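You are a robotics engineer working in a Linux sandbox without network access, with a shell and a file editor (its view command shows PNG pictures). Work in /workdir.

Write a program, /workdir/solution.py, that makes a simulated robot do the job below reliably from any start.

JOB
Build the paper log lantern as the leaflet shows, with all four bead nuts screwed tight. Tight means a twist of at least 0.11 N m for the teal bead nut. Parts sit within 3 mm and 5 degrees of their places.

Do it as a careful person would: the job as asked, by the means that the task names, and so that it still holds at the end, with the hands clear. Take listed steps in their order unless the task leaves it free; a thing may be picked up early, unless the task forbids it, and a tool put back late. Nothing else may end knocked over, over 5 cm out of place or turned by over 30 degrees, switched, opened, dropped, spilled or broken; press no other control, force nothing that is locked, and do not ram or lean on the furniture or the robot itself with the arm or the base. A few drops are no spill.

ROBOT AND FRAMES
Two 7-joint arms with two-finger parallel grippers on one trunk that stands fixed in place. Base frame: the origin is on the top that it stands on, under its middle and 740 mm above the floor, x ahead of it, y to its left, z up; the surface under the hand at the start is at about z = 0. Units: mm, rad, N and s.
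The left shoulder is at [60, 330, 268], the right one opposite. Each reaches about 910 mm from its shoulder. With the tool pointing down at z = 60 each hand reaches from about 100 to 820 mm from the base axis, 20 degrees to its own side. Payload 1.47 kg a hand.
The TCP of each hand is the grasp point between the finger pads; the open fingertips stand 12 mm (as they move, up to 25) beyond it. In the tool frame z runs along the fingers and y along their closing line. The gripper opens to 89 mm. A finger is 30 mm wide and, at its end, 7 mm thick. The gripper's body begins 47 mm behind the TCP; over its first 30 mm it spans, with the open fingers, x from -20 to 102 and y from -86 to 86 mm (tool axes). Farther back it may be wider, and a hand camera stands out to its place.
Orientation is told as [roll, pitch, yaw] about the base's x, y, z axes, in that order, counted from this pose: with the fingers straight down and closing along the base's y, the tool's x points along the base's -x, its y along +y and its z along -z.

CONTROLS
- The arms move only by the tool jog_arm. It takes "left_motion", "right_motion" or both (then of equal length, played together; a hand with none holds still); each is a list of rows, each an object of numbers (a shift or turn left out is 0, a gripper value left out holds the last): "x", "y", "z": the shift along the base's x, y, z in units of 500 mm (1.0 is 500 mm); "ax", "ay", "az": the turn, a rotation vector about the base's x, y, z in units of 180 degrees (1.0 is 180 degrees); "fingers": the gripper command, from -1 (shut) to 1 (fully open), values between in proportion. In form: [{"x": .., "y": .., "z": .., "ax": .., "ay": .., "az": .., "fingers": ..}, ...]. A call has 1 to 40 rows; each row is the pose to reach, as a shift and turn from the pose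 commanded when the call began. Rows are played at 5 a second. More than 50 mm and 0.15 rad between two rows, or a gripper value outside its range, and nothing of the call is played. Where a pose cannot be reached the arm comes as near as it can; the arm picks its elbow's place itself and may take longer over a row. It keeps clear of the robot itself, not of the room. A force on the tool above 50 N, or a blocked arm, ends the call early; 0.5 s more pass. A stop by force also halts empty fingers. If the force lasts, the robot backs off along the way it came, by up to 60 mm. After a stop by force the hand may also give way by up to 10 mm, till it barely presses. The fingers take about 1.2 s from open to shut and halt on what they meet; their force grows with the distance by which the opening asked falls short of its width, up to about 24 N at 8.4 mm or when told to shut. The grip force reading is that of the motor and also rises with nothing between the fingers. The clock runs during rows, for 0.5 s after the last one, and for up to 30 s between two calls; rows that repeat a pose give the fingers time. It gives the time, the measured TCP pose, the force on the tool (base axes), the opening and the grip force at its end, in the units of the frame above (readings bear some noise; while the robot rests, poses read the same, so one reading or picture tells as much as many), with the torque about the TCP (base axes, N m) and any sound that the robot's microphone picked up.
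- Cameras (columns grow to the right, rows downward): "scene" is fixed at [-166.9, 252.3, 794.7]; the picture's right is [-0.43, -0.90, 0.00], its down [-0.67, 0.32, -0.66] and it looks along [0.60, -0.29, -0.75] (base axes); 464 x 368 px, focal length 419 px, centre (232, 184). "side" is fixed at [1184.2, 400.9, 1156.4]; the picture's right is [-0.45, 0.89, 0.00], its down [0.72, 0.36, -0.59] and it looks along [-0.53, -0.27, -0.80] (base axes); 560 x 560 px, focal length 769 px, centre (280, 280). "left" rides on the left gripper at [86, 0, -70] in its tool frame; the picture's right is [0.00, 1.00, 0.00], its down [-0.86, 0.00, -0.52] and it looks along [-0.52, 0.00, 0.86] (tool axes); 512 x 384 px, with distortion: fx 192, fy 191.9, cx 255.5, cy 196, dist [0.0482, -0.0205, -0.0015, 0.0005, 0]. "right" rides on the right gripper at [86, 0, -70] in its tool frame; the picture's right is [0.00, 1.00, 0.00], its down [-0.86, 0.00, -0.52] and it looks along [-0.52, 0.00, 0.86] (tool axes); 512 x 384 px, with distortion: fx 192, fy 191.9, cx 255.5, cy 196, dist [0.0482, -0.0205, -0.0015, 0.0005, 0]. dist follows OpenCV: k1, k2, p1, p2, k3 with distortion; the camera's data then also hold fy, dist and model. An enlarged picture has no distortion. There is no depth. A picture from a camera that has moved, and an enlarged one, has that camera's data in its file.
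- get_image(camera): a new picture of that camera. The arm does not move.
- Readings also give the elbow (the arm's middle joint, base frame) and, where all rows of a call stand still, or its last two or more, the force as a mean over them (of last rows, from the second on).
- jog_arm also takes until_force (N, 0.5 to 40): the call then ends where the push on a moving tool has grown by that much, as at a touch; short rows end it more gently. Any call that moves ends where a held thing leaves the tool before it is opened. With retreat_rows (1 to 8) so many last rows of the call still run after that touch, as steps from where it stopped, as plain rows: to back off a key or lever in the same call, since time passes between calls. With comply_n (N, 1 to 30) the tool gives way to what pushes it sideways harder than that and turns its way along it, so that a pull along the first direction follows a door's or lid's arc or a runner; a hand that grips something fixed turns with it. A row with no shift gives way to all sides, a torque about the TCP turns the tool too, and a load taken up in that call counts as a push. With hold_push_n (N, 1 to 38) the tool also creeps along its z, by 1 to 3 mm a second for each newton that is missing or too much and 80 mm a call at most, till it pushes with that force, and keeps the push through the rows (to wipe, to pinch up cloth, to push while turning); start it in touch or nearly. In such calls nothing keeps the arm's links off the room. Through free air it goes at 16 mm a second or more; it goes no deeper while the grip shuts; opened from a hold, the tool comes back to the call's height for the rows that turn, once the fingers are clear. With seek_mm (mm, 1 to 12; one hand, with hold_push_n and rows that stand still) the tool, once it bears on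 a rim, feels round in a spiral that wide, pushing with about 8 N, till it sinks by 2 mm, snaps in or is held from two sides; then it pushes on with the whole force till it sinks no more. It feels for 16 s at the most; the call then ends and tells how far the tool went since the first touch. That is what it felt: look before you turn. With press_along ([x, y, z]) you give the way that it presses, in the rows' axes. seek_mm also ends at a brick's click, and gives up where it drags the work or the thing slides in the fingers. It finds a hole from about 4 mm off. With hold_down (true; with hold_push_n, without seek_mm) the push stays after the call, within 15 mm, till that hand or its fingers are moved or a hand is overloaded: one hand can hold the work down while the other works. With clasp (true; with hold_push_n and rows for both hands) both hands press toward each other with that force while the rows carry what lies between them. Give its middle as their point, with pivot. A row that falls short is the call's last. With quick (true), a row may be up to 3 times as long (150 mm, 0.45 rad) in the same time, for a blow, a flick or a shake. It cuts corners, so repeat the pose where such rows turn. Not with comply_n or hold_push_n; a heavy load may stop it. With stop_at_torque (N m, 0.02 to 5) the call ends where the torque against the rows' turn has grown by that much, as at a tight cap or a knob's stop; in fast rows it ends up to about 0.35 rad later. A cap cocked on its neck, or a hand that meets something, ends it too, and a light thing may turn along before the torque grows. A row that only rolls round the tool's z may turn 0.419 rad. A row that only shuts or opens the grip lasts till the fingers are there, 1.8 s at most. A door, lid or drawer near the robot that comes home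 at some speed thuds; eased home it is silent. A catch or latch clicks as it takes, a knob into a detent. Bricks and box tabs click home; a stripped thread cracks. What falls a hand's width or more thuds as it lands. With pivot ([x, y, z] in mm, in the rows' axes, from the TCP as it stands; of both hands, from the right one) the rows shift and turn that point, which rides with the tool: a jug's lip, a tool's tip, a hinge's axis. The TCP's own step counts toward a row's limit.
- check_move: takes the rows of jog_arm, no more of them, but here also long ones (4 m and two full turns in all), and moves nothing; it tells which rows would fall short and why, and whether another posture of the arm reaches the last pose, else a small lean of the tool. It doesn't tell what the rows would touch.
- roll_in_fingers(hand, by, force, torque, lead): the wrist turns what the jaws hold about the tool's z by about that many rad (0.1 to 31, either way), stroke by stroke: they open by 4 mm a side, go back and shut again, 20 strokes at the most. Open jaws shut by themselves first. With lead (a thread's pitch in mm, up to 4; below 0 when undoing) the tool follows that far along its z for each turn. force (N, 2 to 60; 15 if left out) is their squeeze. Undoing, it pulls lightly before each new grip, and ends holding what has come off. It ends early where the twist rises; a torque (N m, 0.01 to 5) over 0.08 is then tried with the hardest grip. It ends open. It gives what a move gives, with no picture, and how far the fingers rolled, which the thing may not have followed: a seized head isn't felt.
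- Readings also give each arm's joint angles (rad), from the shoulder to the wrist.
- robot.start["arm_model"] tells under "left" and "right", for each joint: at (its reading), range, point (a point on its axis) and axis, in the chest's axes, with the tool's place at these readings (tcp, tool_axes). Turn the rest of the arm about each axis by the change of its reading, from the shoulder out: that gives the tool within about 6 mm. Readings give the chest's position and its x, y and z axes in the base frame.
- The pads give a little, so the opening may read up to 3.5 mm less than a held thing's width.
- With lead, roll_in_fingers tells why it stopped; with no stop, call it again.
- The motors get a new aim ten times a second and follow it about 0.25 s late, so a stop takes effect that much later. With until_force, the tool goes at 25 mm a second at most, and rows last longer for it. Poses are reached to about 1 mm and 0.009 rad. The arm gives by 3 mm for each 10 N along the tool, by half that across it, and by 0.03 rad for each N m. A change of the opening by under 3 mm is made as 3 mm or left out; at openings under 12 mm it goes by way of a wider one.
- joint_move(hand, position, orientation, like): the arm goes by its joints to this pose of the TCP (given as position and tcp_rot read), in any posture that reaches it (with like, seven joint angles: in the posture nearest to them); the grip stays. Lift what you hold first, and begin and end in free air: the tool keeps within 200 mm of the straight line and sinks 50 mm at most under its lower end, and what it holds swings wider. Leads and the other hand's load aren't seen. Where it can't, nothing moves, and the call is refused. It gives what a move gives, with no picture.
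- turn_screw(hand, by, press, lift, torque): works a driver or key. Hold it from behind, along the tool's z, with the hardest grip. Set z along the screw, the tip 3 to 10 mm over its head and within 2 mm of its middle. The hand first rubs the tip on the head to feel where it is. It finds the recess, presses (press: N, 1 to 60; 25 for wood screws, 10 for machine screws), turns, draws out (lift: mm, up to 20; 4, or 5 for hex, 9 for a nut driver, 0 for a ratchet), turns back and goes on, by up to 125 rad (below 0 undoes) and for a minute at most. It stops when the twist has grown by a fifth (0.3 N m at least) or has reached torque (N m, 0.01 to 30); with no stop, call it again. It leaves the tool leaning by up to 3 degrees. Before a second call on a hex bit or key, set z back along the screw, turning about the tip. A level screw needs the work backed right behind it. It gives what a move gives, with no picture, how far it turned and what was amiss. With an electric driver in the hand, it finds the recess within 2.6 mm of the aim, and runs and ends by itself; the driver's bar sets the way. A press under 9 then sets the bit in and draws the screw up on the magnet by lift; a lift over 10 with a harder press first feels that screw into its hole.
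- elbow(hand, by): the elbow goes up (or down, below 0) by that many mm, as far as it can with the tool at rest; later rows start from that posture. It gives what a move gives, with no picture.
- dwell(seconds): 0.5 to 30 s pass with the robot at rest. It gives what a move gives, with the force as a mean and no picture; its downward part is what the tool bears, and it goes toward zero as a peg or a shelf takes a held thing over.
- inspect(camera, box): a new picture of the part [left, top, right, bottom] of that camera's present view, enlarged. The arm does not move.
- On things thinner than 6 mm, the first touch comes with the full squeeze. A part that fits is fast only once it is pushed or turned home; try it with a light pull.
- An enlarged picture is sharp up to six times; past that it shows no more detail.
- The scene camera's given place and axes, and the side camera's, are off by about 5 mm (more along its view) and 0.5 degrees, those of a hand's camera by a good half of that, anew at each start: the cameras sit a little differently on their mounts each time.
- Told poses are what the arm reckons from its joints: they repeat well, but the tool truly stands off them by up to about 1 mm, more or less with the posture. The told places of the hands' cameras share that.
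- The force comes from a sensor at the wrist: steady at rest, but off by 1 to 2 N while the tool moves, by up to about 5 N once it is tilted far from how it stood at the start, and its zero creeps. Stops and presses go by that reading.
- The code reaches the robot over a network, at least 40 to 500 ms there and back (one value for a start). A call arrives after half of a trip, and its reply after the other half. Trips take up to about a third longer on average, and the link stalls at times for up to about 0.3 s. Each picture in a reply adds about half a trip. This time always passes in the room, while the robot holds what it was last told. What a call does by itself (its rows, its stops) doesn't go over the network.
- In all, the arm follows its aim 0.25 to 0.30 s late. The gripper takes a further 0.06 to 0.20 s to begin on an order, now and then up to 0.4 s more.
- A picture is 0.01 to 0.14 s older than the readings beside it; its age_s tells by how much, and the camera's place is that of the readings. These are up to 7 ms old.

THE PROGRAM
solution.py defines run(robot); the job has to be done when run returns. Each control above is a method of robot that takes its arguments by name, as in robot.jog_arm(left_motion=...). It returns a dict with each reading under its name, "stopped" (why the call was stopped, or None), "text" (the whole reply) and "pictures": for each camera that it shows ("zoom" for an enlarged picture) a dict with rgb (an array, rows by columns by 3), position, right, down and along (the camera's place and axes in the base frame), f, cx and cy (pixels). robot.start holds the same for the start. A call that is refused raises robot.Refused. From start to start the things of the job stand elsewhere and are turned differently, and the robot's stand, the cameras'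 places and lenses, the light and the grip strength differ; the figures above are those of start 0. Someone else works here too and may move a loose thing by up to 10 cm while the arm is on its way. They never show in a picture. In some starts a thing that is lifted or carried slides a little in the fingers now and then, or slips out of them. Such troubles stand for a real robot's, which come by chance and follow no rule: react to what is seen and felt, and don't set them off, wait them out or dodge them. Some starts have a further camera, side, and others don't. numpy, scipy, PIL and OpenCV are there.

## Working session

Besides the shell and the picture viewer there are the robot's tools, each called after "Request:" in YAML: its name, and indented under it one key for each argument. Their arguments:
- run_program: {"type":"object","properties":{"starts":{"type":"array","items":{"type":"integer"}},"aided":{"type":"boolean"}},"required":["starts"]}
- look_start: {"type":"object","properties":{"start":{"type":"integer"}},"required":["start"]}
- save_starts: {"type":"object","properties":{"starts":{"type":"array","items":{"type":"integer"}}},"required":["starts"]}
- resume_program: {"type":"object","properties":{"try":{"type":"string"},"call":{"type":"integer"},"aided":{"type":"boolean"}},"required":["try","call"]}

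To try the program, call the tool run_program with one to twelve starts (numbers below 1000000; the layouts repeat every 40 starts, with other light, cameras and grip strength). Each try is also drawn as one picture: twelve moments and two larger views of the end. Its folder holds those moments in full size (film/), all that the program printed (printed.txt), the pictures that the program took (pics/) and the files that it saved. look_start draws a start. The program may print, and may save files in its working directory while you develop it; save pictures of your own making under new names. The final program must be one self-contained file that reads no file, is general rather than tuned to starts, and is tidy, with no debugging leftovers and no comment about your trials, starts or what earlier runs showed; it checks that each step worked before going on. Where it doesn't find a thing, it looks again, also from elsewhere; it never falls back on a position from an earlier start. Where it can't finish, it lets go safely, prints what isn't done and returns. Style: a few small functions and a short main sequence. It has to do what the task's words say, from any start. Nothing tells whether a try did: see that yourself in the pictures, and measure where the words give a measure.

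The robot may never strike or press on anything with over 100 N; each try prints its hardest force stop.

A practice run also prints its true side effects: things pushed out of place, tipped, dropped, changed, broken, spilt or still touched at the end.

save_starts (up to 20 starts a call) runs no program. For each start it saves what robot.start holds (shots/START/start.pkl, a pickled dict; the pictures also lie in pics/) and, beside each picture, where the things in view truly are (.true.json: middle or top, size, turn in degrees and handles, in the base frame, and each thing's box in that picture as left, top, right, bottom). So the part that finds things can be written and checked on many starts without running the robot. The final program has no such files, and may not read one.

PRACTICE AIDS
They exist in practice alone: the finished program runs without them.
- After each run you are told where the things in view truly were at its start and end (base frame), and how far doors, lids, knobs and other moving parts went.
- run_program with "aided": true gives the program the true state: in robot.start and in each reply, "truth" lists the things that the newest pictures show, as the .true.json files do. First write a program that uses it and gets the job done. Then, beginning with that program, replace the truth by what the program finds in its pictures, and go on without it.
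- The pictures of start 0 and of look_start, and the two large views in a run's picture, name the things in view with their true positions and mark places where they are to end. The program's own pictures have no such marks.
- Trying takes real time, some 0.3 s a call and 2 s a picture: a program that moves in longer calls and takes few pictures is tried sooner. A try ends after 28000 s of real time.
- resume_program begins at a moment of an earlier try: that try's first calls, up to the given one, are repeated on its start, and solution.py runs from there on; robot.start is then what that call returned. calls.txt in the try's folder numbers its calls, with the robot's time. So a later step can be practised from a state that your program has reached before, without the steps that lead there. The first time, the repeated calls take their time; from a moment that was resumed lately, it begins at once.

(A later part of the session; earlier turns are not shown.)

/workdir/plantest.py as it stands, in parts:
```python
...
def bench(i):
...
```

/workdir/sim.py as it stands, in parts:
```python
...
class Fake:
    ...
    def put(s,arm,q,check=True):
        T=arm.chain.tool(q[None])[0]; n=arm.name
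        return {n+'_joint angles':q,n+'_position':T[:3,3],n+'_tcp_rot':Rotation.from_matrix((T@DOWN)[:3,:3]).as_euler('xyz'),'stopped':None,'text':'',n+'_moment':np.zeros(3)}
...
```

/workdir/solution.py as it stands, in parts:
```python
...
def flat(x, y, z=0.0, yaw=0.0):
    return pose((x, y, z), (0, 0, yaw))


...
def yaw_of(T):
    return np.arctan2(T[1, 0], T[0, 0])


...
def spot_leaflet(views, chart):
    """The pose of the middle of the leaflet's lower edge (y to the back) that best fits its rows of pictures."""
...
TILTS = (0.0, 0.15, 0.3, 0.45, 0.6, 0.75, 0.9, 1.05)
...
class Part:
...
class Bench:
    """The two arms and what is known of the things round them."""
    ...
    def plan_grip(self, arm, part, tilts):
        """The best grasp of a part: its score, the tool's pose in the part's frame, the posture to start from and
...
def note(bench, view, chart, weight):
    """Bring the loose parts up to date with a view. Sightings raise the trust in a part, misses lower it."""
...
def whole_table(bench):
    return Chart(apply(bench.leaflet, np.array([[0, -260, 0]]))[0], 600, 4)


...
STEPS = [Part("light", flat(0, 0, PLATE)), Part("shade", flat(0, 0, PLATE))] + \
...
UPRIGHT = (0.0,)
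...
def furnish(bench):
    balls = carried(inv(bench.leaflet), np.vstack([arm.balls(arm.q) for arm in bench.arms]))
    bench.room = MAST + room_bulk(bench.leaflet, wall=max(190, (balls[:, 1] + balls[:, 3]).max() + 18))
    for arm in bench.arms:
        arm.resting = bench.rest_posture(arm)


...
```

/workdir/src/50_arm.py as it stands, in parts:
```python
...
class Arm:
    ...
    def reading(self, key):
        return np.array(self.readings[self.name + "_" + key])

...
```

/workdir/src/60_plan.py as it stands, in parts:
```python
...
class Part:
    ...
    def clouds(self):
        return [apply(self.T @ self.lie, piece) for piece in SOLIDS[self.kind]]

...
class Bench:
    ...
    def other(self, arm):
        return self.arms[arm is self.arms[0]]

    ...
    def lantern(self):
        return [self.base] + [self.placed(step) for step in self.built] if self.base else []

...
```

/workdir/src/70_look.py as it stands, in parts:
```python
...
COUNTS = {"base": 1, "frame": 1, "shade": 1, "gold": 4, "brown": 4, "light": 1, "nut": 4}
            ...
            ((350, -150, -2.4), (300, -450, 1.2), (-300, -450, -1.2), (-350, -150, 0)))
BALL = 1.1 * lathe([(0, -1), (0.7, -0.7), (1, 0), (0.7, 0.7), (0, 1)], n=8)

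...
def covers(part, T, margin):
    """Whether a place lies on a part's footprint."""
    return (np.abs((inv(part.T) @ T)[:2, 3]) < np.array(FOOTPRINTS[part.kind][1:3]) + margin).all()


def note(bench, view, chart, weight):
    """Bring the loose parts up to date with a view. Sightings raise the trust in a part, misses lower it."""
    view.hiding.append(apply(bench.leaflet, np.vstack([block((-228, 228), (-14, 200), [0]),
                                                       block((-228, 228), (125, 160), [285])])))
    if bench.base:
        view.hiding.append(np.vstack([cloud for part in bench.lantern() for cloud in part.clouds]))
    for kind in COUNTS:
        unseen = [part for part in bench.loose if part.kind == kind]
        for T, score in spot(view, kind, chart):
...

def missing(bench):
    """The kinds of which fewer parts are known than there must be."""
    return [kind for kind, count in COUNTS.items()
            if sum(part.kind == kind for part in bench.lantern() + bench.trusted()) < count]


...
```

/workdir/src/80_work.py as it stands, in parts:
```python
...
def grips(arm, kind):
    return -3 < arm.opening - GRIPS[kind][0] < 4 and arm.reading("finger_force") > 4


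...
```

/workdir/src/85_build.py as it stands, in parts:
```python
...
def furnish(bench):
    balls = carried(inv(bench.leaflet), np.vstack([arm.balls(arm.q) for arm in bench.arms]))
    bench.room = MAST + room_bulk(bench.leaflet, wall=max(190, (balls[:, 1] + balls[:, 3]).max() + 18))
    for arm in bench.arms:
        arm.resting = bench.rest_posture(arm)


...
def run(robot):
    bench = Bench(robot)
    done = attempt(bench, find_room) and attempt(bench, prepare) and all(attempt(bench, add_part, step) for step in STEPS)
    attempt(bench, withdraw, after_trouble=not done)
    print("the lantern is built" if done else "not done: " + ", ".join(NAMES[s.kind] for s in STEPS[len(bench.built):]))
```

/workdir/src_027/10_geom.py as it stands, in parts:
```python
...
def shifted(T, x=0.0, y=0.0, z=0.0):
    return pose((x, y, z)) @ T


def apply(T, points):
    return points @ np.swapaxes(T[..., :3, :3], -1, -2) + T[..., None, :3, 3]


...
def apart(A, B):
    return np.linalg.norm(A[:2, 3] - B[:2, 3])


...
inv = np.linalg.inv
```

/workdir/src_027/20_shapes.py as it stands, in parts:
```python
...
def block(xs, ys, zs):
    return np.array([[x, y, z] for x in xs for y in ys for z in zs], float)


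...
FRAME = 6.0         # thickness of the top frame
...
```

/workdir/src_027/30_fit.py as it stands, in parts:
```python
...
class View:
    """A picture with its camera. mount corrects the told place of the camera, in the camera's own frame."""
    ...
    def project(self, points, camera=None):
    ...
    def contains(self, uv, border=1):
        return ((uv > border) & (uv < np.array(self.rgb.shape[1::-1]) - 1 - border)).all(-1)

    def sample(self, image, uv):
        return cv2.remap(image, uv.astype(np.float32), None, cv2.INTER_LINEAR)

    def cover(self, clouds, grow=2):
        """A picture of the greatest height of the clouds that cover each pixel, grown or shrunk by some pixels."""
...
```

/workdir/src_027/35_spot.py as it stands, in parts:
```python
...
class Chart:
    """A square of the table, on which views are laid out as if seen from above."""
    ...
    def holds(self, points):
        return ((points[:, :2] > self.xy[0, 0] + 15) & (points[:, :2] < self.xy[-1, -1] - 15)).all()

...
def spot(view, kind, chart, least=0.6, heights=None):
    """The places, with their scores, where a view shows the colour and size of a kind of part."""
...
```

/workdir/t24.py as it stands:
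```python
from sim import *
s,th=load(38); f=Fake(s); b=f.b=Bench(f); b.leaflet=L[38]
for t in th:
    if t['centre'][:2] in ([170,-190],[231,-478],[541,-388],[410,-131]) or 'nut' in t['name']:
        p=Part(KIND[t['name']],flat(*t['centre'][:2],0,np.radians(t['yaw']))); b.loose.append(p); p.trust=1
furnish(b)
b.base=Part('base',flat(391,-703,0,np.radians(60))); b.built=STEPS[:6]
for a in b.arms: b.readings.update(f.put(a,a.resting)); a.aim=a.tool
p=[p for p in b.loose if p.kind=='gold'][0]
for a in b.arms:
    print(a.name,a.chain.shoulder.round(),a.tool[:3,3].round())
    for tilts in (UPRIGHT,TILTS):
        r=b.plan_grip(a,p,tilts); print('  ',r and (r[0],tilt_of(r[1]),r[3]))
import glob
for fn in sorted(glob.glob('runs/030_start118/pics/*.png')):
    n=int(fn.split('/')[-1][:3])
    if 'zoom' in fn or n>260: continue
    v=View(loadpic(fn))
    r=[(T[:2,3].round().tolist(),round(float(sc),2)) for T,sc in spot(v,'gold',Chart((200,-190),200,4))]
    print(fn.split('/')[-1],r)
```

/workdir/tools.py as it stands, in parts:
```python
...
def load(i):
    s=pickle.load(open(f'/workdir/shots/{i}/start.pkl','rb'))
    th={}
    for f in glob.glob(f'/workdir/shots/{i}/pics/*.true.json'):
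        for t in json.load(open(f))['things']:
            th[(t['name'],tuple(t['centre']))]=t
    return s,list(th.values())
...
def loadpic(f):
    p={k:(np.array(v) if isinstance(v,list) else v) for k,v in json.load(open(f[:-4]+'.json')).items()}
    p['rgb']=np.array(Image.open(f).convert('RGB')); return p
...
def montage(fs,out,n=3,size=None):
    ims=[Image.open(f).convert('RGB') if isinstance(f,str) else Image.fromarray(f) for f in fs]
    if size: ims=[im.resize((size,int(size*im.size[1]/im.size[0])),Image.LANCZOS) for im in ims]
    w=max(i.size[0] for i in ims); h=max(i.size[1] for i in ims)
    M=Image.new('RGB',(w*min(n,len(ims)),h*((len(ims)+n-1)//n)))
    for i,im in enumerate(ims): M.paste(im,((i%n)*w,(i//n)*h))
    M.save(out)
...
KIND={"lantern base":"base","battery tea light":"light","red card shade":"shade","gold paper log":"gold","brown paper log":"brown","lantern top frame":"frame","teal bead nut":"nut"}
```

```bash
cd /workdir && cat >> t24.py <<'E'
print('---')
for fn in sorted(glob.glob('runs/030_start118/pics/*.png')):
    n=int(fn.split('/')[-1][:3])
    if 'zoom' in fn or not 260<n<400: continue
    v=View(loadpic(fn)); out=[]
    for kind in ('gold','frame','base'):
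        out+=[(kind,T[:2,3].round().tolist(),round(float(sc),2)) for T,sc in spot(v,kind,Chart((300,-190),300,4))]
    print(fn.split('/')[-1],out)
E
python t24.py | sed -n '/---/,$p'; grep -c . runs/030_start118/calls.txt
```

```text
---
267_right.png [('gold', [316.0, -82.0], 0.91), ('gold', [172.0, -190.0], 0.78), ('frame', [408.0, -130.0], 0.94)]
277_right.png [('gold', [392.0, -186.0], 0.95), ('frame', [408.0, -130.0], 0.81)]
286_scene.png [('gold', [392.0, -166.0], 0.94), ('gold', [168.0, -178.0], 0.9), ('frame', [408.0, -118.0], 0.75)]
287_right.png []
288_left.png [('gold', [172.0, -198.0], 0.85)]
289_side.png [('gold', [396.0, -166.0], 0.93), ('gold', [172.0, -182.0], 0.9), ('frame', [408.0, -122.0], 0.78)]
291_left.png [('gold', [404.0, -182.0], 0.95), ('gold', [172.0, -186.0], 0.83), ('frame', [416.0, -126.0], 0.78)]
293_left.png [('gold', [400.0, -186.0], 0.95), ('gold', [172.0, -194.0], 0.86), ('frame', [412.0, -134.0], 0.81)]
299_right.png [('gold', [392.0, -182.0], 0.9), ('gold', [168.0, -190.0], 0.87), ('frame', [404.0, -130.0], 0.79)]
301_right.png [('gold', [392.0, -182.0], 0.94), ('gold', [168.0, -190.0], 0.84), ('frame', [408.0, -130.0], 0.87)]
306_left.png [('gold', [392.0, -186.0], 0.93), ('frame', [404.0, -130.0], 0.77)]
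308_left.png [('gold', [176.0, -190.0], 0.83), ('gold', [364.0, -182.0], 0.61)]
311_left.png [('gold', [396.0, -186.0], 0.82), ('gold', [164.0, -190.0], 0.81), ('frame', [404.0, -134.0], 0.68)]
313_left.png []
318_right.png []
320_right.png [('gold', [172.0, -190.0], 0.85)]
327_right.png [('gold', [392.0, -186.0], 0.89), ('frame', [408.0, -130.0], 0.73)]
341_scene.png [('gold', [392.0, -166.0], 0.94), ('gold', [168.0, -178.0], 0.91), ('frame', [408.0, -118.0], 0.75)]
342_right.png []
343_left.png [('gold', [176.0, -194.0], 0.84)]
344_side.png [('gold', [396.0, -166.0], 0.93), ('gold', [172.0, -182.0], 0.9), ('frame', [408.0, -122.0], 0.76)]
346_left.png [('gold', [404.0, -182.0], 0.94), ('gold', [172.0, -186.0], 0.83), ('frame', [416.0, -126.0], 0.78)]
348_left.png [('gold', [400.0, -186.0], 0.94), ('gold', [172.0, -194.0], 0.87), ('frame', [412.0, -134.0], 0.81)]
356_right.png [('gold', [396.0, -186.0], 0.9), ('gold', [168.0, -190.0], 0.86), ('frame', [408.0, -130.0], 0.79)]
361_right.png [('gold', [392.0, -182.0], 0.93), ('gold', [168.0, -190.0], 0.83), ('frame', [408.0, -130.0], 0.86)]
368_left.png [('gold', [392.0, -186.0], 0.94), ('frame', [404.0, -130.0], 0.77)]
370_left.png [('gold', [176.0, -186.0], 0.82), ('gold', [368.0, -182.0], 0.62)]
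373_left.png [('gold', [396.0, -186.0], 0.83), ('gold', [164.0, -190.0], 0.81), ('frame', [404.0, -134.0], 0.68)]
375_left.png []
382_right.png []
386_right.png [('gold', [172.0, -190.0], 0.84)]
393_right.png [('gold', [392.0, -186.0], 0.88), ('frame', [404.0, -130.0], 0.73)]
756
```

```bash
cd /workdir && cat > t25.py <<'E'
from sim import *
s,th=load(38); f=Fake(s); b=f.b=Bench(f)
views=[View(loadpic('runs/030_start118/pics/'+n+'.png')) for n in ('001_scene','002_right','003_left','004_side')]
b.leaflet,sc=spot_leaflet(views,Chart((350,0),700,8)); print(b.leaflet[:2,3],np.degrees(yaw_of(b.leaflet)),L[38][:2,3],np.degrees(yaw_of(L[38])))
for t in th:
    if t['centre'][:2] in ([170,-190],[231,-478],[541,-388],[410,-131]) or 'nut' in t['name']:
        p=Part(KIND[t['name']],flat(*t['centre'][:2],0,np.radians(t['yaw']))); b.loose.append(p); p.trust=1
furnish(b)
b.base=Part('base',flat(391,-703,0,np.radians(60))); b.built=STEPS[:6]
for a in b.arms: b.readings.update(f.put(a,a.resting)); a.aim=a.tool
p=[p for p in b.loose if p.kind=='gold'][0]
for xy in ((170,-190),(172,-190),(168,-190),(172,-186),(172,-194),(176,-190)):
  for yaw in (45,52.5):
    p.T=flat(*xy,0,np.radians(yaw)); print(xy,yaw,[(lambda r:r and round(r[0],1))(b.plan_grip(a,p,tilts)) for a in b.arms for tilts in (UPRIGHT,TILTS)])
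import glob
for fn in sorted(glob.glob('runs/030_start118/pics/*.png')):
    n=int(fn.split('/')[-1][:3])
    if 'zoom' in fn or not 260<n<330: continue
    note(b,View(loadpic(fn)),whole_table(b),0.6)
    print(n,[(p.kind,p.T[:2,3].round().tolist(),round(p.trust,1)) for p in b.loose if p.kind!='nut'])
E
python t25.py; diff <(sed -n 1,1570p runs/030_start118/solution.py) <(cat src/*.py) | head
```

```text
[466. -28.] -45.00000000000002 [466. -28.] -45.00000000000002
(170, -190) 45 [np.float64(10.5), np.float64(10.5), None, np.float64(5.4)]
(170, -190) 52.5 [np.float64(10.4), np.float64(10.4), None, np.float64(5.4)]
(172, -190) 45 [np.float64(10.6), np.float64(10.6), None, np.float64(5.5)]
(172, -190) 52.5 [np.float64(10.6), np.float64(10.6), None, np.float64(5.5)]
(168, -190) 45 [np.float64(10.3), np.float64(10.3), None, np.float64(5.4)]
(168, -190) 52.5 [np.float64(10.3), np.float64(10.3), None, np.float64(5.4)]
(172, -186) 45 [np.float64(10.7), np.float64(10.7), None, np.float64(5.5)]
(172, -186) 52.5 [np.float64(10.7), np.float64(10.7), None, np.float64(5.6)]
(172, -194) 45 [np.float64(10.3), np.float64(10.3), None, np.float64(5.4)]
(172, -194) 52.5 [np.float64(10.3), np.float64(10.3), None, np.float64(5.4)]
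(176, -190) 45 [np.float64(10.7), np.float64(10.7), None, np.float64(5.5)]
(176, -190) 52.5 [np.float64(10.7), np.float64(10.7), None, np.float64(5.5)]
267 [('gold', [170.0, -192.0], 1.0), ('brown', [231.0, -478.0], 0.3), ('brown', [541.0, -388.0], 1), ('frame', [406.0, -132.0], 1.0), ('gold', [318.0, -80.0], np.float32(0.5)), ('light', [110.0, -348.0], np.float32(0.2))]
277 [('gold', [170.0, -192.0], 0.3), ('brown', [230.0, -472.0], np.float32(0.8)), ('brown', [541.0, -388.0], 1), ('frame', [406.0, -132.0], 1.0)]
286 [('gold', [170.0, -176.0], np.float32(0.8)), ('brown', [230.0, -468.0], 1.0), ('brown', [542.0, -380.0], 1.0), ('frame', [406.0, -132.0], 1.0), ('light', [54.0, 280.0], np.float32(0.4)), ('light', [30.0, -356.0], np.float32(0.3)), ('light', [110.0, -352.0], np.float32(0.2))]
287 [('gold', [170.0, -176.0], np.float32(0.1)), ('brown', [230.0, -476.0], 1.0), ('brown', [546.0, -392.0], 1.0), ('frame', [406.0, -132.0], 0.3), ('light', [190.0, 108.0], np.float32(0.2))]
288 [('gold', [170.0, -176.0], np.float32(0.6)), ('brown', [230.0, -476.0], 1.0), ('brown', [546.0, -392.0], 1.0), ('frame', [406.0, -132.0], 0.3)]
289 [('gold', [170.0, -176.0], 1.0), ('brown', [230.0, -476.0], 1.0), ('brown', [546.0, -392.0], 1.0), ('frame', [406.0, -132.0], np.float32(0.6)), ('light', [14.0, -116.0], np.float32(0.3)), ('light', [-42.0, -140.0], np.float32(0.2))]
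291 [('gold', [170.0, -176.0], 1.0), ('brown', [234.0, -476.0], 1.0), ('brown', [546.0, -384.0], 1.0), ('frame', [406.0, -132.0], np.float32(0.9)), ('light', [162.0, -628.0], np.float32(0.3)), ('light', [110.0, -344.0], np.float32(0.3))]
293 [('gold', [170.0, -176.0], 1.0), ('brown', [234.0, -476.0], 1.0), ('brown', [546.0, -384.0], 1.0), ('frame', [406.0, -132.0], 1.0), ('light', [162.0, -628.0], np.float32(0.3)), ('light', [110.0, -344.0], np.float32(0.5)), ('light', [-2.0, -412.0], np.float32(0.4))]
299 [('gold', [170.0, -176.0], 1.0), ('brown', [234.0, -476.0], 1.0), ('brown', [546.0, -384.0], 1.0), ('frame', [406.0, -132.0], 1.0), ('light', [162.0, -628.0], np.float32(0.3)), ('light', [110.0, -344.0], np.float32(0.5)), ('light', [-2.0, -412.0], np.float32(0.4))]
301 [('gold', [170.0, -176.0], 1.0), ('brown', [230.0, -476.0], 1.0), ('brown', [546.0, -384.0], 1.0), ('frame', [406.0, -132.0], 1.0), ('light', [70.0, -372.0], np.float32(0.3))]
306 [('gold', [170.0, -176.0], 1.0), ('brown', [230.0, -476.0], 1.0), ('brown', [538.0, -388.0], 1.0), ('frame', [406.0, -132.0], 1.0), ('light', [70.0, -372.0], np.float32(0.3))]
308 [('gold', [170.0, -176.0], 1.0), ('brown', [230.0, -476.0], 1.0), ('brown', [538.0, -388.0], 1.0), ('frame', [406.0, -132.0], 1.0), ('light', [70.0, -372.0], np.float32(0.3)), ('light', [110.0, -356.0], np.float32(0.3)), ('light', [-2.0, -444.0], np.float32(0.2))]
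311 [('gold', [170.0, -176.0], 1.0), ('brown', [230.0, -476.0], 0.3), ('brown', [538.0, -388.0], 0.3), ('frame', [406.0, -132.0], 1.0), ('light', [-14.0, 332.0], np.float32(0.4)), ('light', [22.0, -372.0], np.float32(0.2))]
313 [('gold', [170.0, -176.0], 1.0), ('brown', [230.0, -476.0], 0.3), ('brown', [538.0, -388.0], 0.3), ('frame', [406.0, -132.0], 1.0), ('light', [22.0, -372.0], np.float32(0.2))]
318 [('gold', [170.0, -176.0], 1.0), ('brown', [230.0, -476.0], np.float32(0.6)), ('brown', [542.0, -388.0], np.float32(0.9)), ('frame', [406.0, -132.0], 1.0), ('light', [22.0, -372.0], np.float32(0.2))]
320 [('gold', [170.0, -176.0], 1.0), ('brown', [230.0, -476.0], 1.0), ('brown', [542.0, -388.0], 1.0), ('frame', [406.0, -132.0], 0.3)]
327 [('gold', [170.0, -176.0], 0.3), ('brown', [230.0, -476.0], 0.3), ('brown', [542.0, -388.0], 1.0), ('frame', [406.0, -132.0], np.float32(0.6)), ('light', [-26.0, -432.0], np.float32(0.3)), ('light', [110.0, -344.0], np.float32(0.3))]
```

```bash
cd /workdir && cat exp_drop.py exp_far.py | head -90; sed -n 280,290p runs/030_start118/calls.txt | cut -c1-150; cat >> t25.py <<'E'
b.loose=[p for p in b.loose if p.kind!='light']
p=[p for p in b.loose if p.kind=='gold'][0]
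print(np.degrees(yaw_of(p.T)),[(lambda r:r and round(r[0],1))(b.plan_grip(a,p,tilts)) for a in b.arms for tilts in (UPRIGHT,TILTS)])
E
python t25.py | tail -1
```

```text
_run = run
def run(robot):
    start = int(os.getcwd().split("start")[-1])
    if start < 1000:
        return _run(robot)
    bench = Bench(robot); find_room(bench); attempt(bench, prepare)
    rng = np.random.default_rng(start)
    names = {"gold": "gold", "brown": "brown", "nut": "nut", "light": "light", "shade": "shade", "frame": "frame"}
    todo = [(k, h, v) for k in ("nut", "gold", "light", "shade", "nut", "brown", "frame") for h, v in ((60, 20), (150, 20), (150, 45))]
    for kind, h, v in todo:
        try:
            plans = [(plan[0] + 5 * (np.abs(arm.q - arm.resting)[:6].max() > 0.1), arm, part) for part in bench.trusted() if part.kind == kind
                     for arm in bench.arms for plan in [bench.plan_grip(arm, part, UPRIGHT)] if plan]
            if not plans:
                continue
            _, arm, part = max(plans, key=lambda p: p[0])
            pick(bench, arm, part, UPRIGHT)
            part, q = plan_rest_place(bench, arm, [arm])
            bench.travel(arm, q)
            a = rng.random() * 6.3; d = np.array([np.cos(a), np.sin(a), 0]) * v
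            goal = shifted(part.T @ inv(arm.held.T), *(-2.2 * d[:2]), 150)
            arm.move(goal); arm.jog(shifted(goal, z=h - 150), 10.0, until_force=4)
            rows = [dict(x=d[0] * k / 500, y=d[1] * k / 500) for k in (1, 2, 3, 4, 4)]
            rows[2]["fingers"] = (GRIPS[kind][0] + 6) / 44.35 - 1
            arm.call("jog_arm", arm.aim, **{arm.name + "_motion": rows}); arm.held = None
            arm.jog(shifted(part.T @ flat(0, 0, 200, yaw_of(inv(part.T) @ arm.aim @ DOWN)) @ DOWN))
            truth = robot.get_image(camera=arm.name)["truth"] + robot.get_image(camera="scene")["truth"]
            known = [p.T[:2, 3] for p in bench.loose if p.kind == kind]
            ts = [t for t in truth if names[kind] in t["name"] and all(np.hypot(*(t["centre"][:2] - k)) > 12 for k in known)]
            t = min(ts, key=lambda t: np.hypot(*(t["centre"][:2] - part.T[:2, 3])), default=None)
            LOG_("DROP", kind, h, v * 5, t and (np.round(t["centre"][:2] - part.T[:2, 3]).tolist(), t["centre"][2], t["size"], t["tilt"]))
            if t:
                new = Part(kind, flat(*t["centre"][:2], 0, np.radians(t["yaw"]))); new.trust = 0.5 if t["tilt"] else 1.0
                if not t["tilt"]:
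                    bench.loose.append(new)
                else:
                    arm.look(np.vstack(new.clouds))
        except Trouble as trouble:
            LOG_("TROUBLE", trouble)
            try:
                recover(bench)
            except Trouble as trouble:
                LOG_("TROUBLE", trouble)


SKEWS = (0.8, -0.8, 0.4, -0.4, 0.0)
def truth_logs(bench, arm, tag):
    truth = bench.robot.get_image(camera=arm.name).get("truth")
    LOG_("   TRUTH", tag, [(t["name"][:4], t.get("centre"), t.get("yaw"), t.get("tilt")) for t in truth if "log" in t["name"] and np.hypot(*(t.get("centre", [0, 0])[:2] - arm.aim[:2, 3])) < 200])

def far_one(bench):
    parts = [p for p in bench.trusted() if p.kind == "gold"]
    far = max(parts, key=lambda p: min(distances(p.T[:3, 3], a) for a in bench.arms))
    arm = take(bench, [far], bench.arms, TILTS)
    if not arm:
        raise Trouble("no grip")
    T = arm.tool @ arm.held.T
    truth_logs(bench, arm, ("held", T[:3, 3].round(), round(np.degrees(yaw_of(T)))))
    set_down(bench, arm, bench.arms)
    T = bench.loose[-1].T
    truth_logs(bench, arm, ("down", T[:3, 3].round(), round(np.degrees(yaw_of(T)))))

def run(robot):
    bench = Bench(robot)
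    attempt(bench, find_room) and attempt(bench, loose_base)
    for _ in range(3):
        attempt(bench, far_one)
    attempt(bench, withdraw)
280 551.5 s joint_move
281 553.5 s joint_move
282 556.4 s joint_move
283 557.7 s joint_move
284 558.0 s get_image
285 561.8 s jog_arm
286 563.7 s joint_move
287 565.5 s joint_move
288 568.1 s joint_move
289 569.9 s joint_move
290 571.9 s jog_arm
45.00000000000001 [np.float64(10.7), np.float64(10.7), None, np.float64(5.7)]
```

```bash
cd /workdir && cat sheet.py; python sheet.py 030_start118 327_right 311_left 277_right 287_right
```

```text
import sys
from PIL import Image
run,names=sys.argv[1],sys.argv[2:]
ims=[Image.open(f'runs/{run}/pics/{n}.png').convert('RGB') for n in names]
s=Image.new('RGB',(512*min(3,len(ims)),400*((len(ims)+2)//3)))
for k,i in enumerate(ims):
    i.thumbnail((512,400)); s.paste(i,(512*(k%3),400*(k//3)))
s.save('/tmp/a.png')
```

View /tmp/a.png

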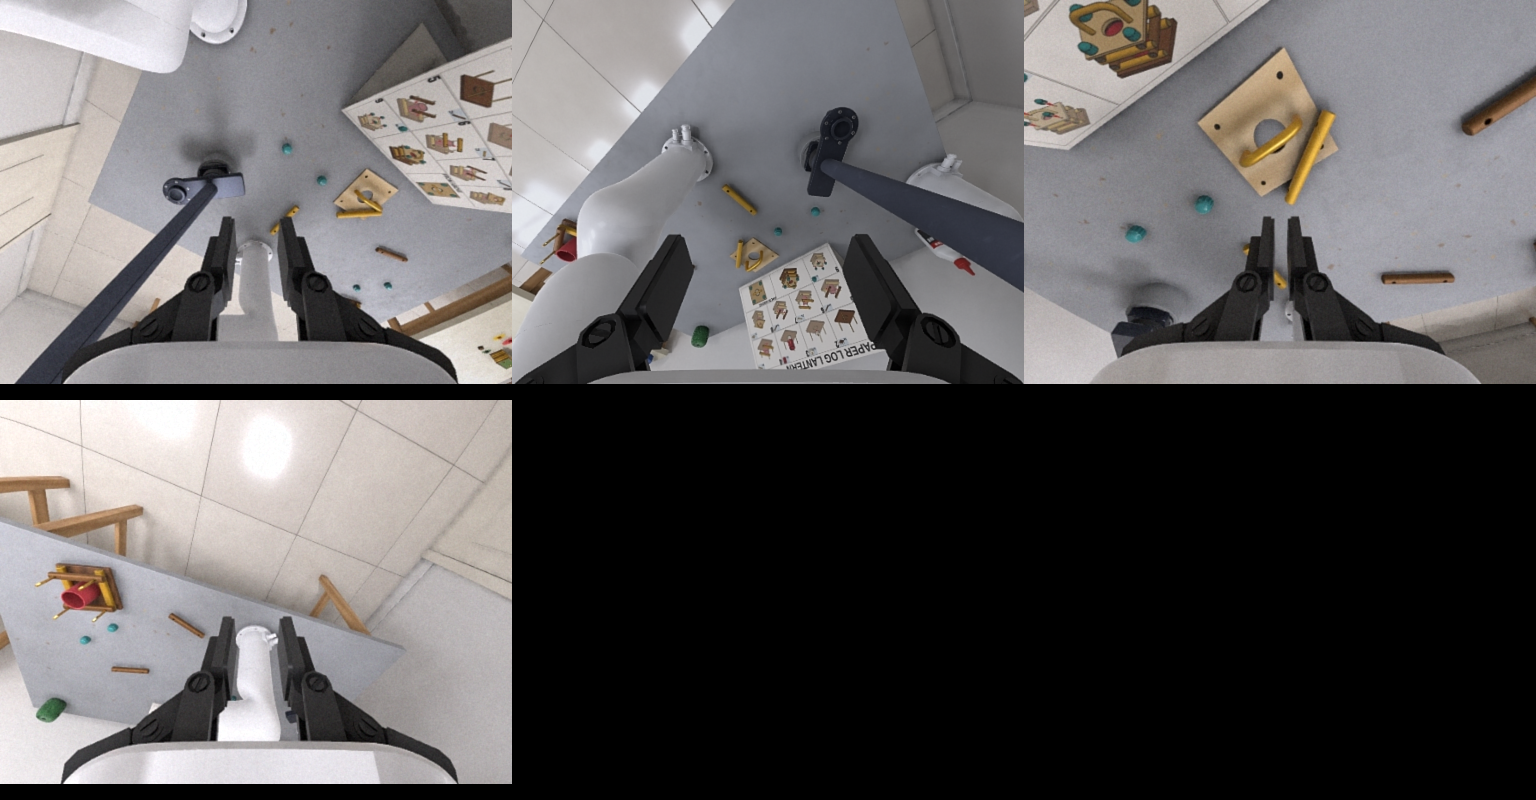

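```bash
cd /workdir && cat > t26.py <<'E'
from sim import *
import glob,sys
from multiprocessing import Pool
def one(run):
    st=int(run.split('start')[-1]); s,th=load(st%40); out=[]
    fr=[t for t in th if 'frame' in t['name']]
    if not fr: return []
    F=Part('frame',flat(*fr[0]['centre'][:2],0,np.radians(fr[0]['yaw'])))
    for fn in sorted(glob.glob(run+'/pics/*.png')):
        if 'zoom' in fn: continue
        v=View(loadpic(fn)); ch=Chart(F.T[:2,3],160,3.5)
        if not spot(v,'frame',ch): continue
        for kind in ('gold','brown','nut','shade','light'):
            for T,sc in spot(v,kind,ch):
                if covers(F,T,8): out.append((round(float(sc),2),kind,fn[5:],(inv(F.T)@T)[:2,3].round().tolist()))
    return out
if __name__=='__main__':
    runs=sorted(glob.glob('runs/029_*')+glob.glob('runs/030_*'))
    R=sum(Pool(4).map(one,runs),[])
    for kind in ('gold','brown','nut','shade','light'):
        r=sorted([x for x in R if x[1]==kind and 'start118' not in x[2]],reverse=True); print(kind,len(r),r[:6])
    print([x[0] for x in R if 'start118' in x[2]][:30])
E
nproc; time python t26.py
```

```text
2
gold 31 [(0.71, 'gold', '029_start72/pics/003_left.png', [-17.0, -1.0]), (0.7, 'gold', '030_start88/pics/072_left.png', [52.0, 12.0]), (0.7, 'gold', '030_start88/pics/070_left.png', [52.0, 12.0]), (0.7, 'gold', '030_start80/pics/003_left.png', [20.0, -4.0]), (0.7, 'gold', '030_start80/pics/000_left.png', [20.0, -4.0]), (0.7, 'gold', '029_start72/pics/000_left.png', [-17.0, -1.0])]
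brown 1 [(0.7, 'brown', '030_start101/pics/012_left.png', [-35.0, 3.0])]
nut 0 []
shade 0 []
light 226 [(0.9, 'light', '029_start62/pics/287_left.png', [55.0, -43.0]), (0.83, 'light', '030_start122/pics/355_right.png', [36.0, -41.0]), (0.8, 'light', '029_start134/pics/016_side.png', [9.0, 12.0]), (0.79, 'light', '030_start113/pics/312_left.png', [36.0, 17.0]), (0.76, 'light', '030_start80/pics/045_right.png', [-17.0, -20.0]), (0.76, 'light', '029_start74/pics/220_scene.png', [39.0, 55.0])]
[0.67, 0.69, 0.67, 0.7, 0.67, 0.79, 0.7, 0.7, 0.72, 0.67, 0.69, 0.73, 0.81, 0.65, 0.89, 0.7, 0.84, 0.82, 0.69, 0.62, 0.6, 0.82, 0.64, 0.6, 0.85, 0.7, 0.61, 0.8, 0.82, 0.7]
real	3m18.513s
user	5m48.502s
sys	0m1.717s
```

```bash
cd /workdir && sed -n 279,292p runs/030_start113/trace.txt | cut -c1-220; cat > t27.py <<'E'
from sim import *
import glob
s,th=load(33); f=Fake(s); b=f.b=Bench(f)
fs=sorted(glob.glob('runs/030_start113/pics/*.png'))
views=[View(loadpic(n)) for n in fs if int(n.split('/')[-1][:3]) in (1,2,3,4)]
b.leaflet,sc=spot_leaflet(views,Chart((350,0),700,8)); print(b.leaflet[:2,3],np.degrees(yaw_of(b.leaflet)))
for fn in fs:
    n=int(fn.split('/')[-1][:3])
    if 'zoom' in fn or not 320<n<400: continue
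    v=View(loadpic(fn)); out=[]
    for mask in (None,(228,-14),(220,0),(215,8)):
        v.hiding=[apply(b.leaflet, np.vstack([block((-mask[0], mask[0]), (mask[1], 200), [0]), block((-mask[0], mask[0]), (139+mask[1], 160), [285])]))] if mask else []
        out.append([((inv(b.leaflet)@T)[:2,3].round().tolist(),round(np.degrees(yaw_of(inv(b.leaflet)@T))),round(float(sc),2)) for T,sc in spot(v,'gold',Chart((683,283),150,4),0.45) if apart(T,flat(683,283))<40])
    print(fn.split('/')[-1],out)
E
python t27.py
```

```text
FETCH gold left [658.82844479 301.12477852] 0.0 1
  [461.7] l jog_arm 2 rows to [0. 0. 0.] f=None  ->  p=[452.4, 533.1, 190.1] r=[0.002, 0.0, -0.371] F=[-0.1, -0.3, -0.3] M=[0.05, -0.02, 0.02] w=28.9/0.0 
  [464.3] l joint_move   ->  p=[659.1, 300.7, 177.0] r=[0.001, -0.003, -2.098] F=[0.0, -0.1, 0.1] M=[0.02, 0.0, 0.02] w=28.9/0.0 
  [466.3] l jog_arm 2 rows to [0. 0. 0.] f=None  ->  p=[659.0, 300.7, 176.9] r=[0.002, -0.005, -2.096] F=[0.3, -0.1, 0.0] M=[0.02, 0.04, 0.02] w=28.9/0.1 
  [467.7] l jog_arm 4 rows to [  0.   0. -80.] f=None  ->  p=[659.1, 301.3, 97.5] r=[0.0, 0.002, -2.096] F=[0.4, -0.4, 0.0] M=[0.06, 0.04, 0.03] w=28.9/0.0 
  #49 locate gold share=1.00 at [656.8 297.3  -0. ] yaw=64.3 moved [-4.3  -0.17 -0.  ] [-0.  -0.   4.3]
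  [469.0] l jog_arm 2 rows to [ -2.   -3.8 -30. ] f=None  ->  p=[657.1, 297.3, 66.8] r=[-0.002, 0.002, -2.024] F=[-0.1, -0.4, -0.3] M=[0.06, -0.02, 0.02] w=28.9/0.0 
  [471.9] l jog_arm 11 rows to [  0.   0. -40.] f=None {'until_force': 5} ->  p=[656.6, 297.2, 26.1] r=[-0.002, 0.001, -2.016] F=[0.9, -0.4, 0.0] M=[0.05, 0.11, 0.03] w=28.9/0.1 
  [473.6] l jog_arm 2 rows to [0. 0. 0.] f=None  ->  p=[657.0, 297.3, 26.2] r=[-0.002, 0.001, -2.016] F=[0.3, -0.3, 0.1] M=[0.07, 0.03, 0.02] w=17.9/24.9 
  [476.4] l jog_arm 11 rows to [  0.   0. 150.] f=None  ->  p=[656.3, 297.1, 176.6] r=[-0.002, 0.001, -2.016] F=[0.1, -0.4, -0.4] M=[0.06, 0.01, 0.01] w=17.9/0.3 
TROUBLE the gold log is not in the fingers
   TRUTH [('paper log', [657.0, 297.0, 159.0], 65.0, 0)]
  [478.1] l jog_arm 2 rows to [0. 0. 0.] f=None  ->  p=[656.6, 297.0, 176.6] r=[-0.002, 0.001, -2.016] F=[-0.2, -0.5, -0.2] M=[0.07, -0.04, 0.02] w=27.9/0.0 {'heard': 'thud'}
  [480.3] l joint_move   ->  p=[469.7, 577.0, 189.4] r=[0.002, -0.002, -0.366] F=[0.4, -0.4, -0.2] M=[0.07, 0.06, 0.02] w=27.9/0.1 
[530.  84.] -130.0
321_scene.png [[([-262.0, -7.0], -170, 0.82)], [], [([-290.0, -10.0], -170, 0.57)], [([-262.0, -7.0], -178, 0.65)]]
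322_right.png [[], [], [], []]
323_left.png [[([-248.0, -11.0], -170, 0.89)], [], [], [([-285.0, -16.0], -170, 0.54)]]
324_side.png [[([-266.0, -21.0], -178, 0.5)], [], [], []]
327_left.png [[([-248.0, -11.0], -170, 0.81)], [], [([-285.0, -16.0], -170, 0.52)], [([-280.0, -17.0], -170, 0.56)]]
329_left.png [[([-251.0, -8.0], -170, 0.78)], [], [([-259.0, -10.0], -178, 0.56)], [([-251.0, -8.0], -178, 0.69)]]
335_right.png [[([-248.0, -11.0], -170, 0.83)], [], [([-262.0, -13.0], -178, 0.61)], [([-248.0, -11.0], -178, 0.76)]]
337_right.png [[], [], [], []]
342_left.png [[([-248.0, -11.0], -170, 0.78)], [], [([-282.0, -14.0], -178, 0.56)], [([-257.0, -13.0], -178, 0.64)]]
346_left.png [[], [], [], []]
350_left.png [[], [], [], []]
352_left.png [[([-248.0, -11.0], -170, 0.83)], [], [([-257.0, -13.0], -178, 0.64)], [([-251.0, -14.0], -178, 0.76)]]
357_right.png [[], [], [], []]
361_right.png [[([-254.0, -16.0], -178, 0.8)], [([-288.0, -19.0], -178, 0.46)], [([-283.0, -19.0], -178, 0.57)], [([-254.0, -16.0], -178, 0.68)]]
364_right.png [[], [], [], []]
377_scene.png [[([-262.0, -7.0], -170, 0.82)], [], [([-290.0, -10.0], -170, 0.57)], [([-262.0, -7.0], -178, 0.65)]]
378_right.png [[], [], [], []]
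379_left.png [[([-248.0, -11.0], -170, 0.88)], [], [], [([-285.0, -16.0], -170, 0.54)]]
380_side.png [[([-266.0, -21.0], -178, 0.5)], [], [], []]
383_left.png [[([-248.0, -11.0], -170, 0.82)], [], [([-285.0, -16.0], -170, 0.54)], [([-262.0, -13.0], -178, 0.6)]]
385_left.png [[([-251.0, -8.0], -178, 0.79)], [], [([-259.0, -10.0], -178, 0.58)], [([-251.0, -8.0], -178, 0.7)]]
393_right.png [[([-248.0, -11.0], -170, 0.83)], [], [([-262.0, -13.0], -178, 0.61)], [([-248.0, -11.0], -178, 0.74)]]
397_right.png [[], [], [], []]
```

```bash
cd /workdir && cat > t28.py <<'E'
from sim import *
ims=[]
for i in (39,0,5,38):
    s,th=load(i)
    for cam in ('scene','side'):
        if cam not in s['pictures']: continue
        v=View(s['pictures'][cam]); im=cv2.resize(v.rgb,None,fx=1.3,fy=1.3)
        for y,c in ((190,(255,0,0)),(220,(0,255,0)),(250,(0,0,255))):
            pts=apply(L[i],block(np.arange(-800,801,25),[y],[0])); uv=v.project(pts)*1.3
            for u in uv: cv2.circle(im,tuple(int(a) for a in u),1,c,-1)
        ims.append(im)
montage(ims[:6],'/tmp/a.png',3)
E
python t28.py
```

```text
(no output)
```

View /tmp/a.png

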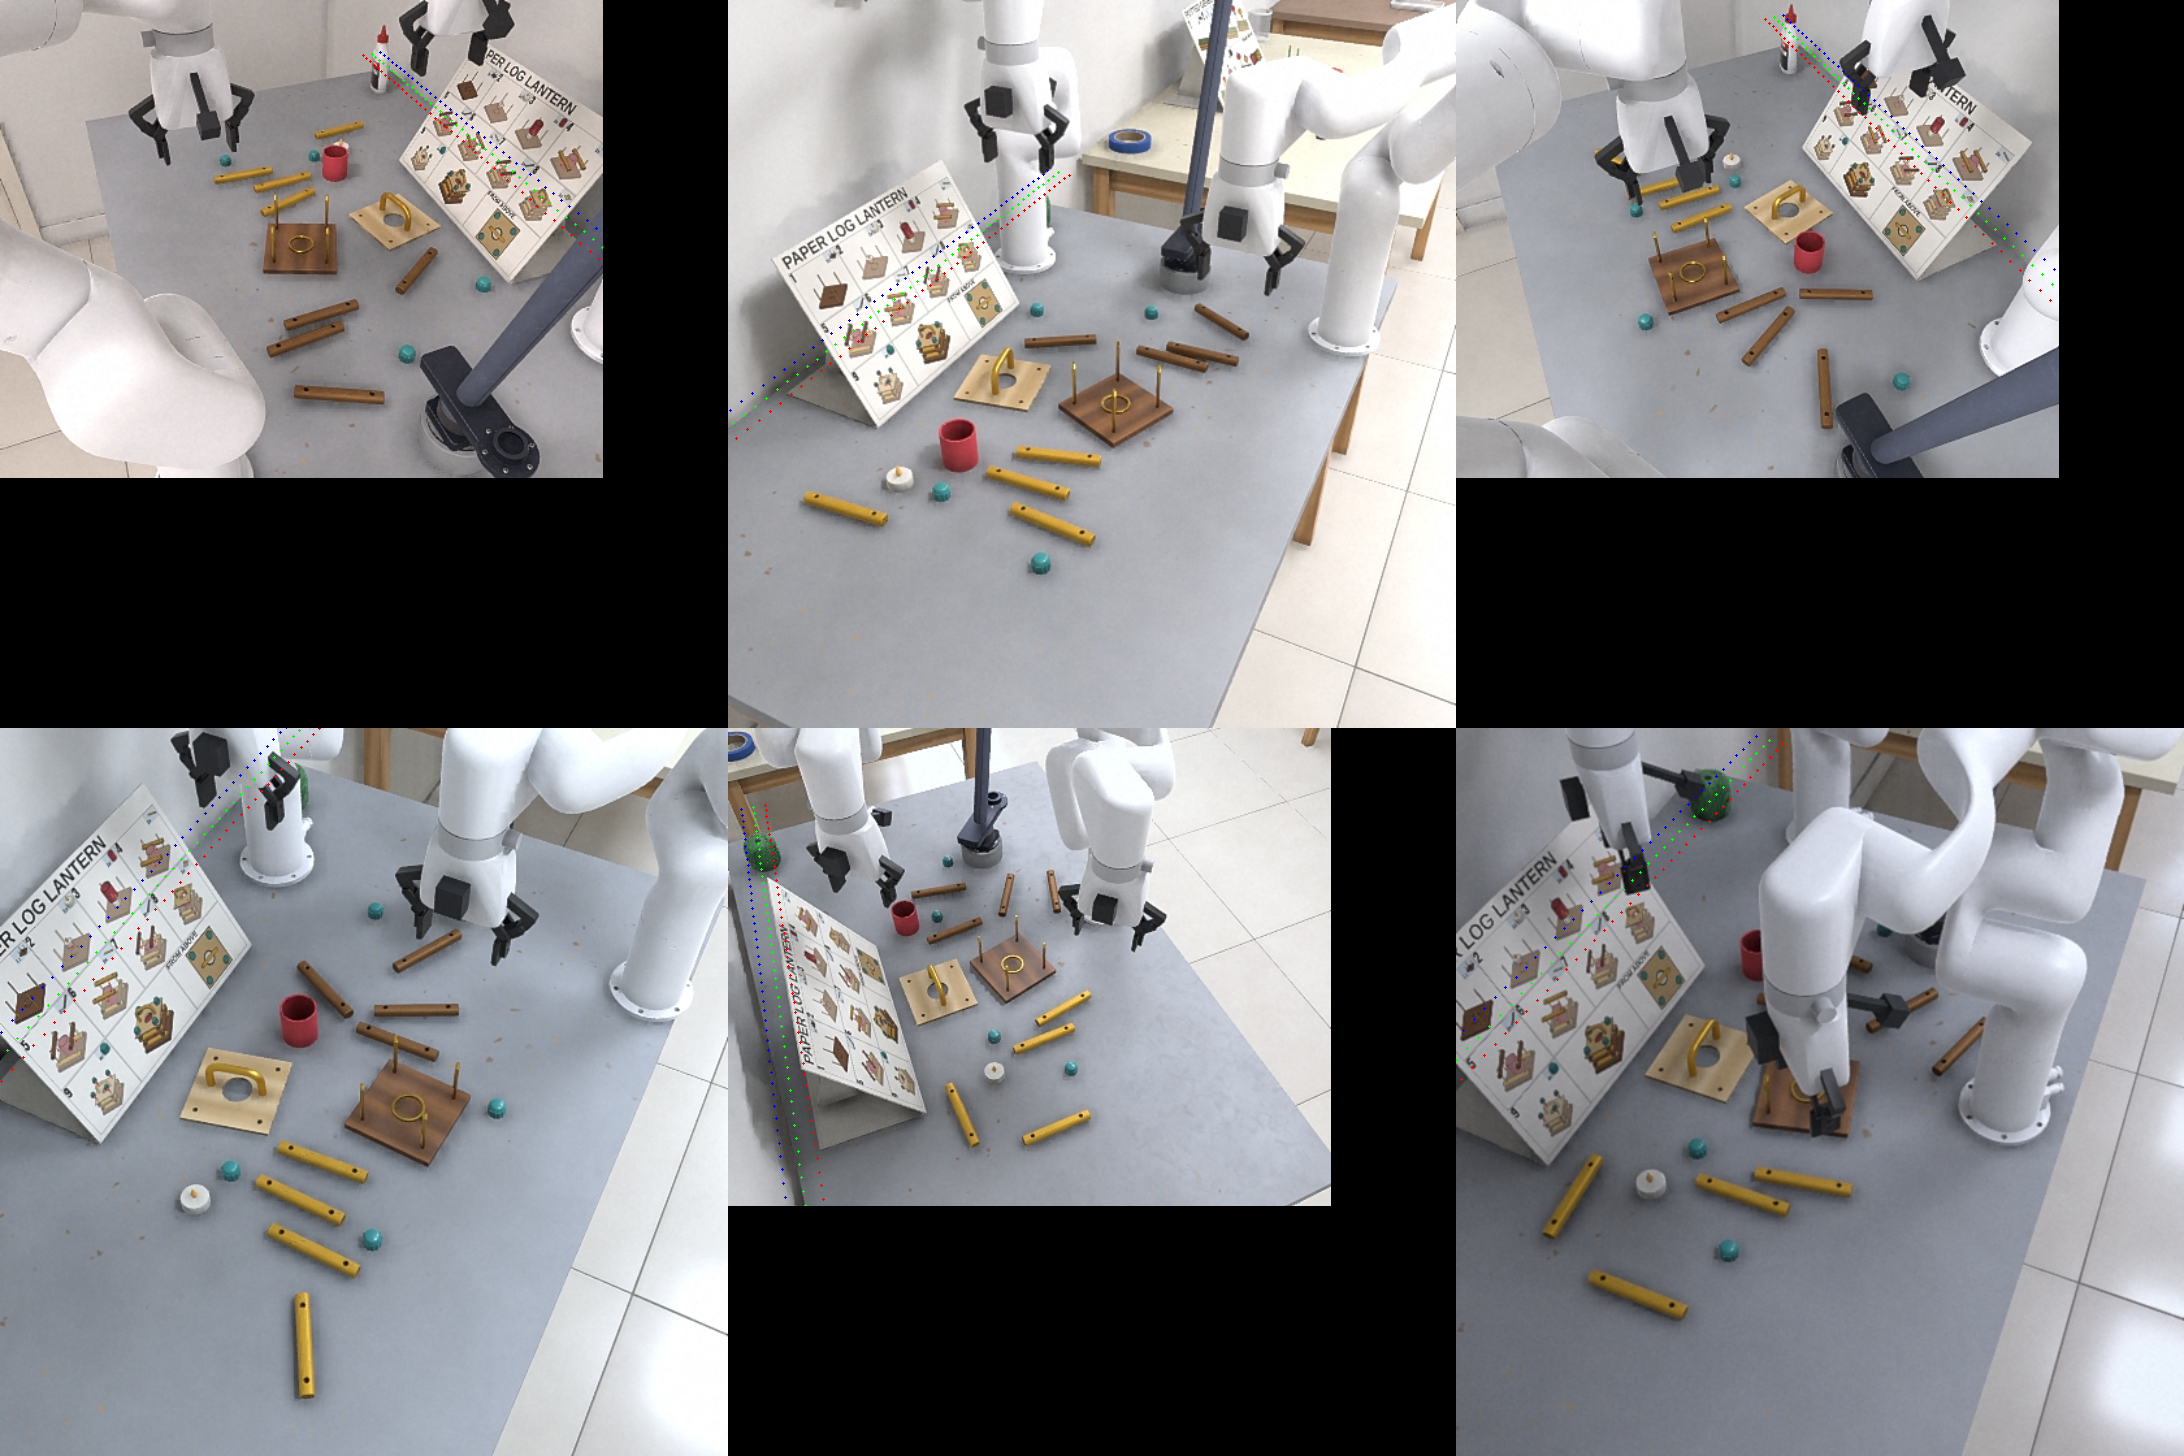

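```bash
cd /workdir && cp -r src src_030 && python - <<'E'
import re
def sub(f,a,b):
    s=open(f).read(); assert s.count(a)==1,(f,a,s.count(a)); open(f,'w').write(s.replace(a,b))
f='src/70_look.py'
s=open(f).read()
i=s.index('def note('); j=s.index('def missing(')
s=s[:i]+'''def sightings(bench, view, kind, chart):
    """Where on the table a view shows parts of a kind, with the scores. On the frame only clear ones count."""
    plates = [part for part in bench.loose if part.kind in ("base", "frame") and part.kind != kind and part.trust > 0.2]
    for T, score in spot(view, kind, chart):
        x, y = (inv(bench.leaflet) @ T)[:2, 3]
        under = [part.kind for part in plates if covers(part, T, 8)]
        on_frame = under == ["frame"] and kind not in ("base", "light") and score > 0.76
        if T[0, 3] > -50 and abs(x) < 600 and -640 < y < 120 and (on_frame or not under):
            yield shifted(T, z=FRAME * on_frame), score


def in_plain_view(bench, view, chart, part):
    """Whether nothing that is known hides any of a part."""
    cloud = part.clouds[0][::3]
    uv = view.project(np.vstack([cloud + share * (cloud.mean(0) - cloud) for share in (0, 0.3, 0.6, 0.9)]))
    others = [cloud for other in bench.loose if other is not part and other.trust > 0.2 for cloud in other.clouds]
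    return chart.holds(cloud) and view.contains(uv, 6).all() and \\
        view.sample(view.cover(view.hiding + others), uv[None]).max() < cloud[:, 2].max() + 5


def note(bench, view, chart, weight):
    """Bring the loose parts up to date with a view. Sightings raise the trust in a part, misses lower it."""
    view.hiding.append(apply(bench.leaflet, LEAFLET))
    if bench.base:
        view.hiding.append(np.vstack([cloud for part in bench.lantern() for cloud in part.clouds]))
    for kind in COUNTS:
        unseen = [part for part in bench.loose if part.kind == kind]
        for T, score in sightings(bench, view, kind, chart):
            part = min(unseen, key=lambda part: apart(part.T, T), default=None)
            if part and apart(part.T, T) < 26:
                unseen.remove(part)
            else:
                part = Part(kind, T)
                bench.loose.append(part)
            if weight * score > part.sharpness or apart(part.T, T) > 8 / weight ** 2 and not part.roll:
                part.T, part.sharpness = T, weight * score
            part.trust = min(1.0, part.trust + weight * (score - 0.45) * 2)
        for part in unseen:
            part.trust -= 1.2 * weight * in_plain_view(bench, view, chart, part)
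    bench.loose = [part for part in bench.loose if part.trust > 0]


'''+s[j:]
s=s.replace('''BALL = 1.1''','''LEAFLET = np.vstack([block((-215, 215), (8, 200), [0]), block((-215, 215), (147, 160), [285])])     # less its margin
BALL = 1.1''')
open(f,'w').write(s)
sub('src/80_work.py',''' < 4 and arm.reading("finger_force") > 4''',''' < 4''')
sub('src/85_build.py','wall=max(190,','wall=max(210,')
E
cat t19.py; cat sm.py
```

```text
from sim import *
bad=[];sc={k:[] for k in ('light','nut','shade')}; ph={k:[] for k in sc}
for i in eval(sys.argv[1]):
    s,th=load(i); f=Fake(s); b=f.b=Bench(f); b.leaflet=L[i]
    f.get_image=lambda camera:s
    old=dict(COUNTS); COUNTS.clear(); COUNTS.update({k:old[k] for k in ('base','frame','light','nut','shade')})
    for c in b.cameras: note(b,wide_view(b,c),whole_table(b),.5)
    COUNTS.update(old)
    for k in sc:
        tr=[np.array(t['centre'][:2]) for t in th if KIND[t['name']]==k]; ps=[p for p in b.loose if p.kind==k]
        for t in tr: sc[k].append(max([p.trust for p in ps if np.linalg.norm(p.T[:2,3]-t)<25],default=0))
        ph[k]+=[(i,round(float(p.trust),2)) for p in ps if min([np.linalg.norm(p.T[:2,3]-t) for t in tr],default=99)>=25]
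for k in sc: print(k,len(sc[k]),'trusted',sum(np.array(sc[k])>.6),'seen',sum(np.array(sc[k])>0),'phantoms',ph[k])
import sys,glob,re
for d in sorted(glob.glob(f'runs/{sys.argv[1]}*')):
    out=''
    for l in open(d+'/trace.txt'):
        w=l.split()
        if l.startswith('  ['): t=w[0]; continue
        if not w: continue
        if w[0]=='FETCH': out+=f" {w[1][:2].upper()}{w[2][0]}{'*' if w[-1]!='1' else ''}{'' if w[-2]=='0.0' else '~'+w[-2][:5]}"
        elif w[0]=='seat': out+='' if float(w[2])<1.8 else f"s{float(w[2]):.0f}"
        elif w[0] in('seek','push','pressed'): out+=f"{w[0]}{float(w[1]):.0f}"
        elif w[0]=='slid' and float(w[2])>float(w[1])+.15: out+='(slid '+' '.join(w[1:])+')'
        elif w[0]=='CONFIRM' and (float(w[3])<.65 or float(w[4])>2): out+=f"(c{w[3]},{w[4]})"
        elif w[0]=='twists': out+='t'+l.split(',')[-1].strip(' ]\n')
        elif w[0]=='TROUBLE': out+=f" <<{t} {' '.join(w[1:])[:95]}>>"
        elif w[0]=='calibration': out+=f" cal{float(w[3]):.2f}"
        elif w[0] in('grain','leaflet'): out+=f" {w[0][0]}{float(w[1]):.1f}"
        elif w[0]=='hole' and float(w[1])<.62: out+=f"(h{float(w[1]):.2f})"
        elif w[0]=='NOTE': out+=f" <{' '.join(w[1:])}>"
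    print(d[5:],t,out,'\n')
```

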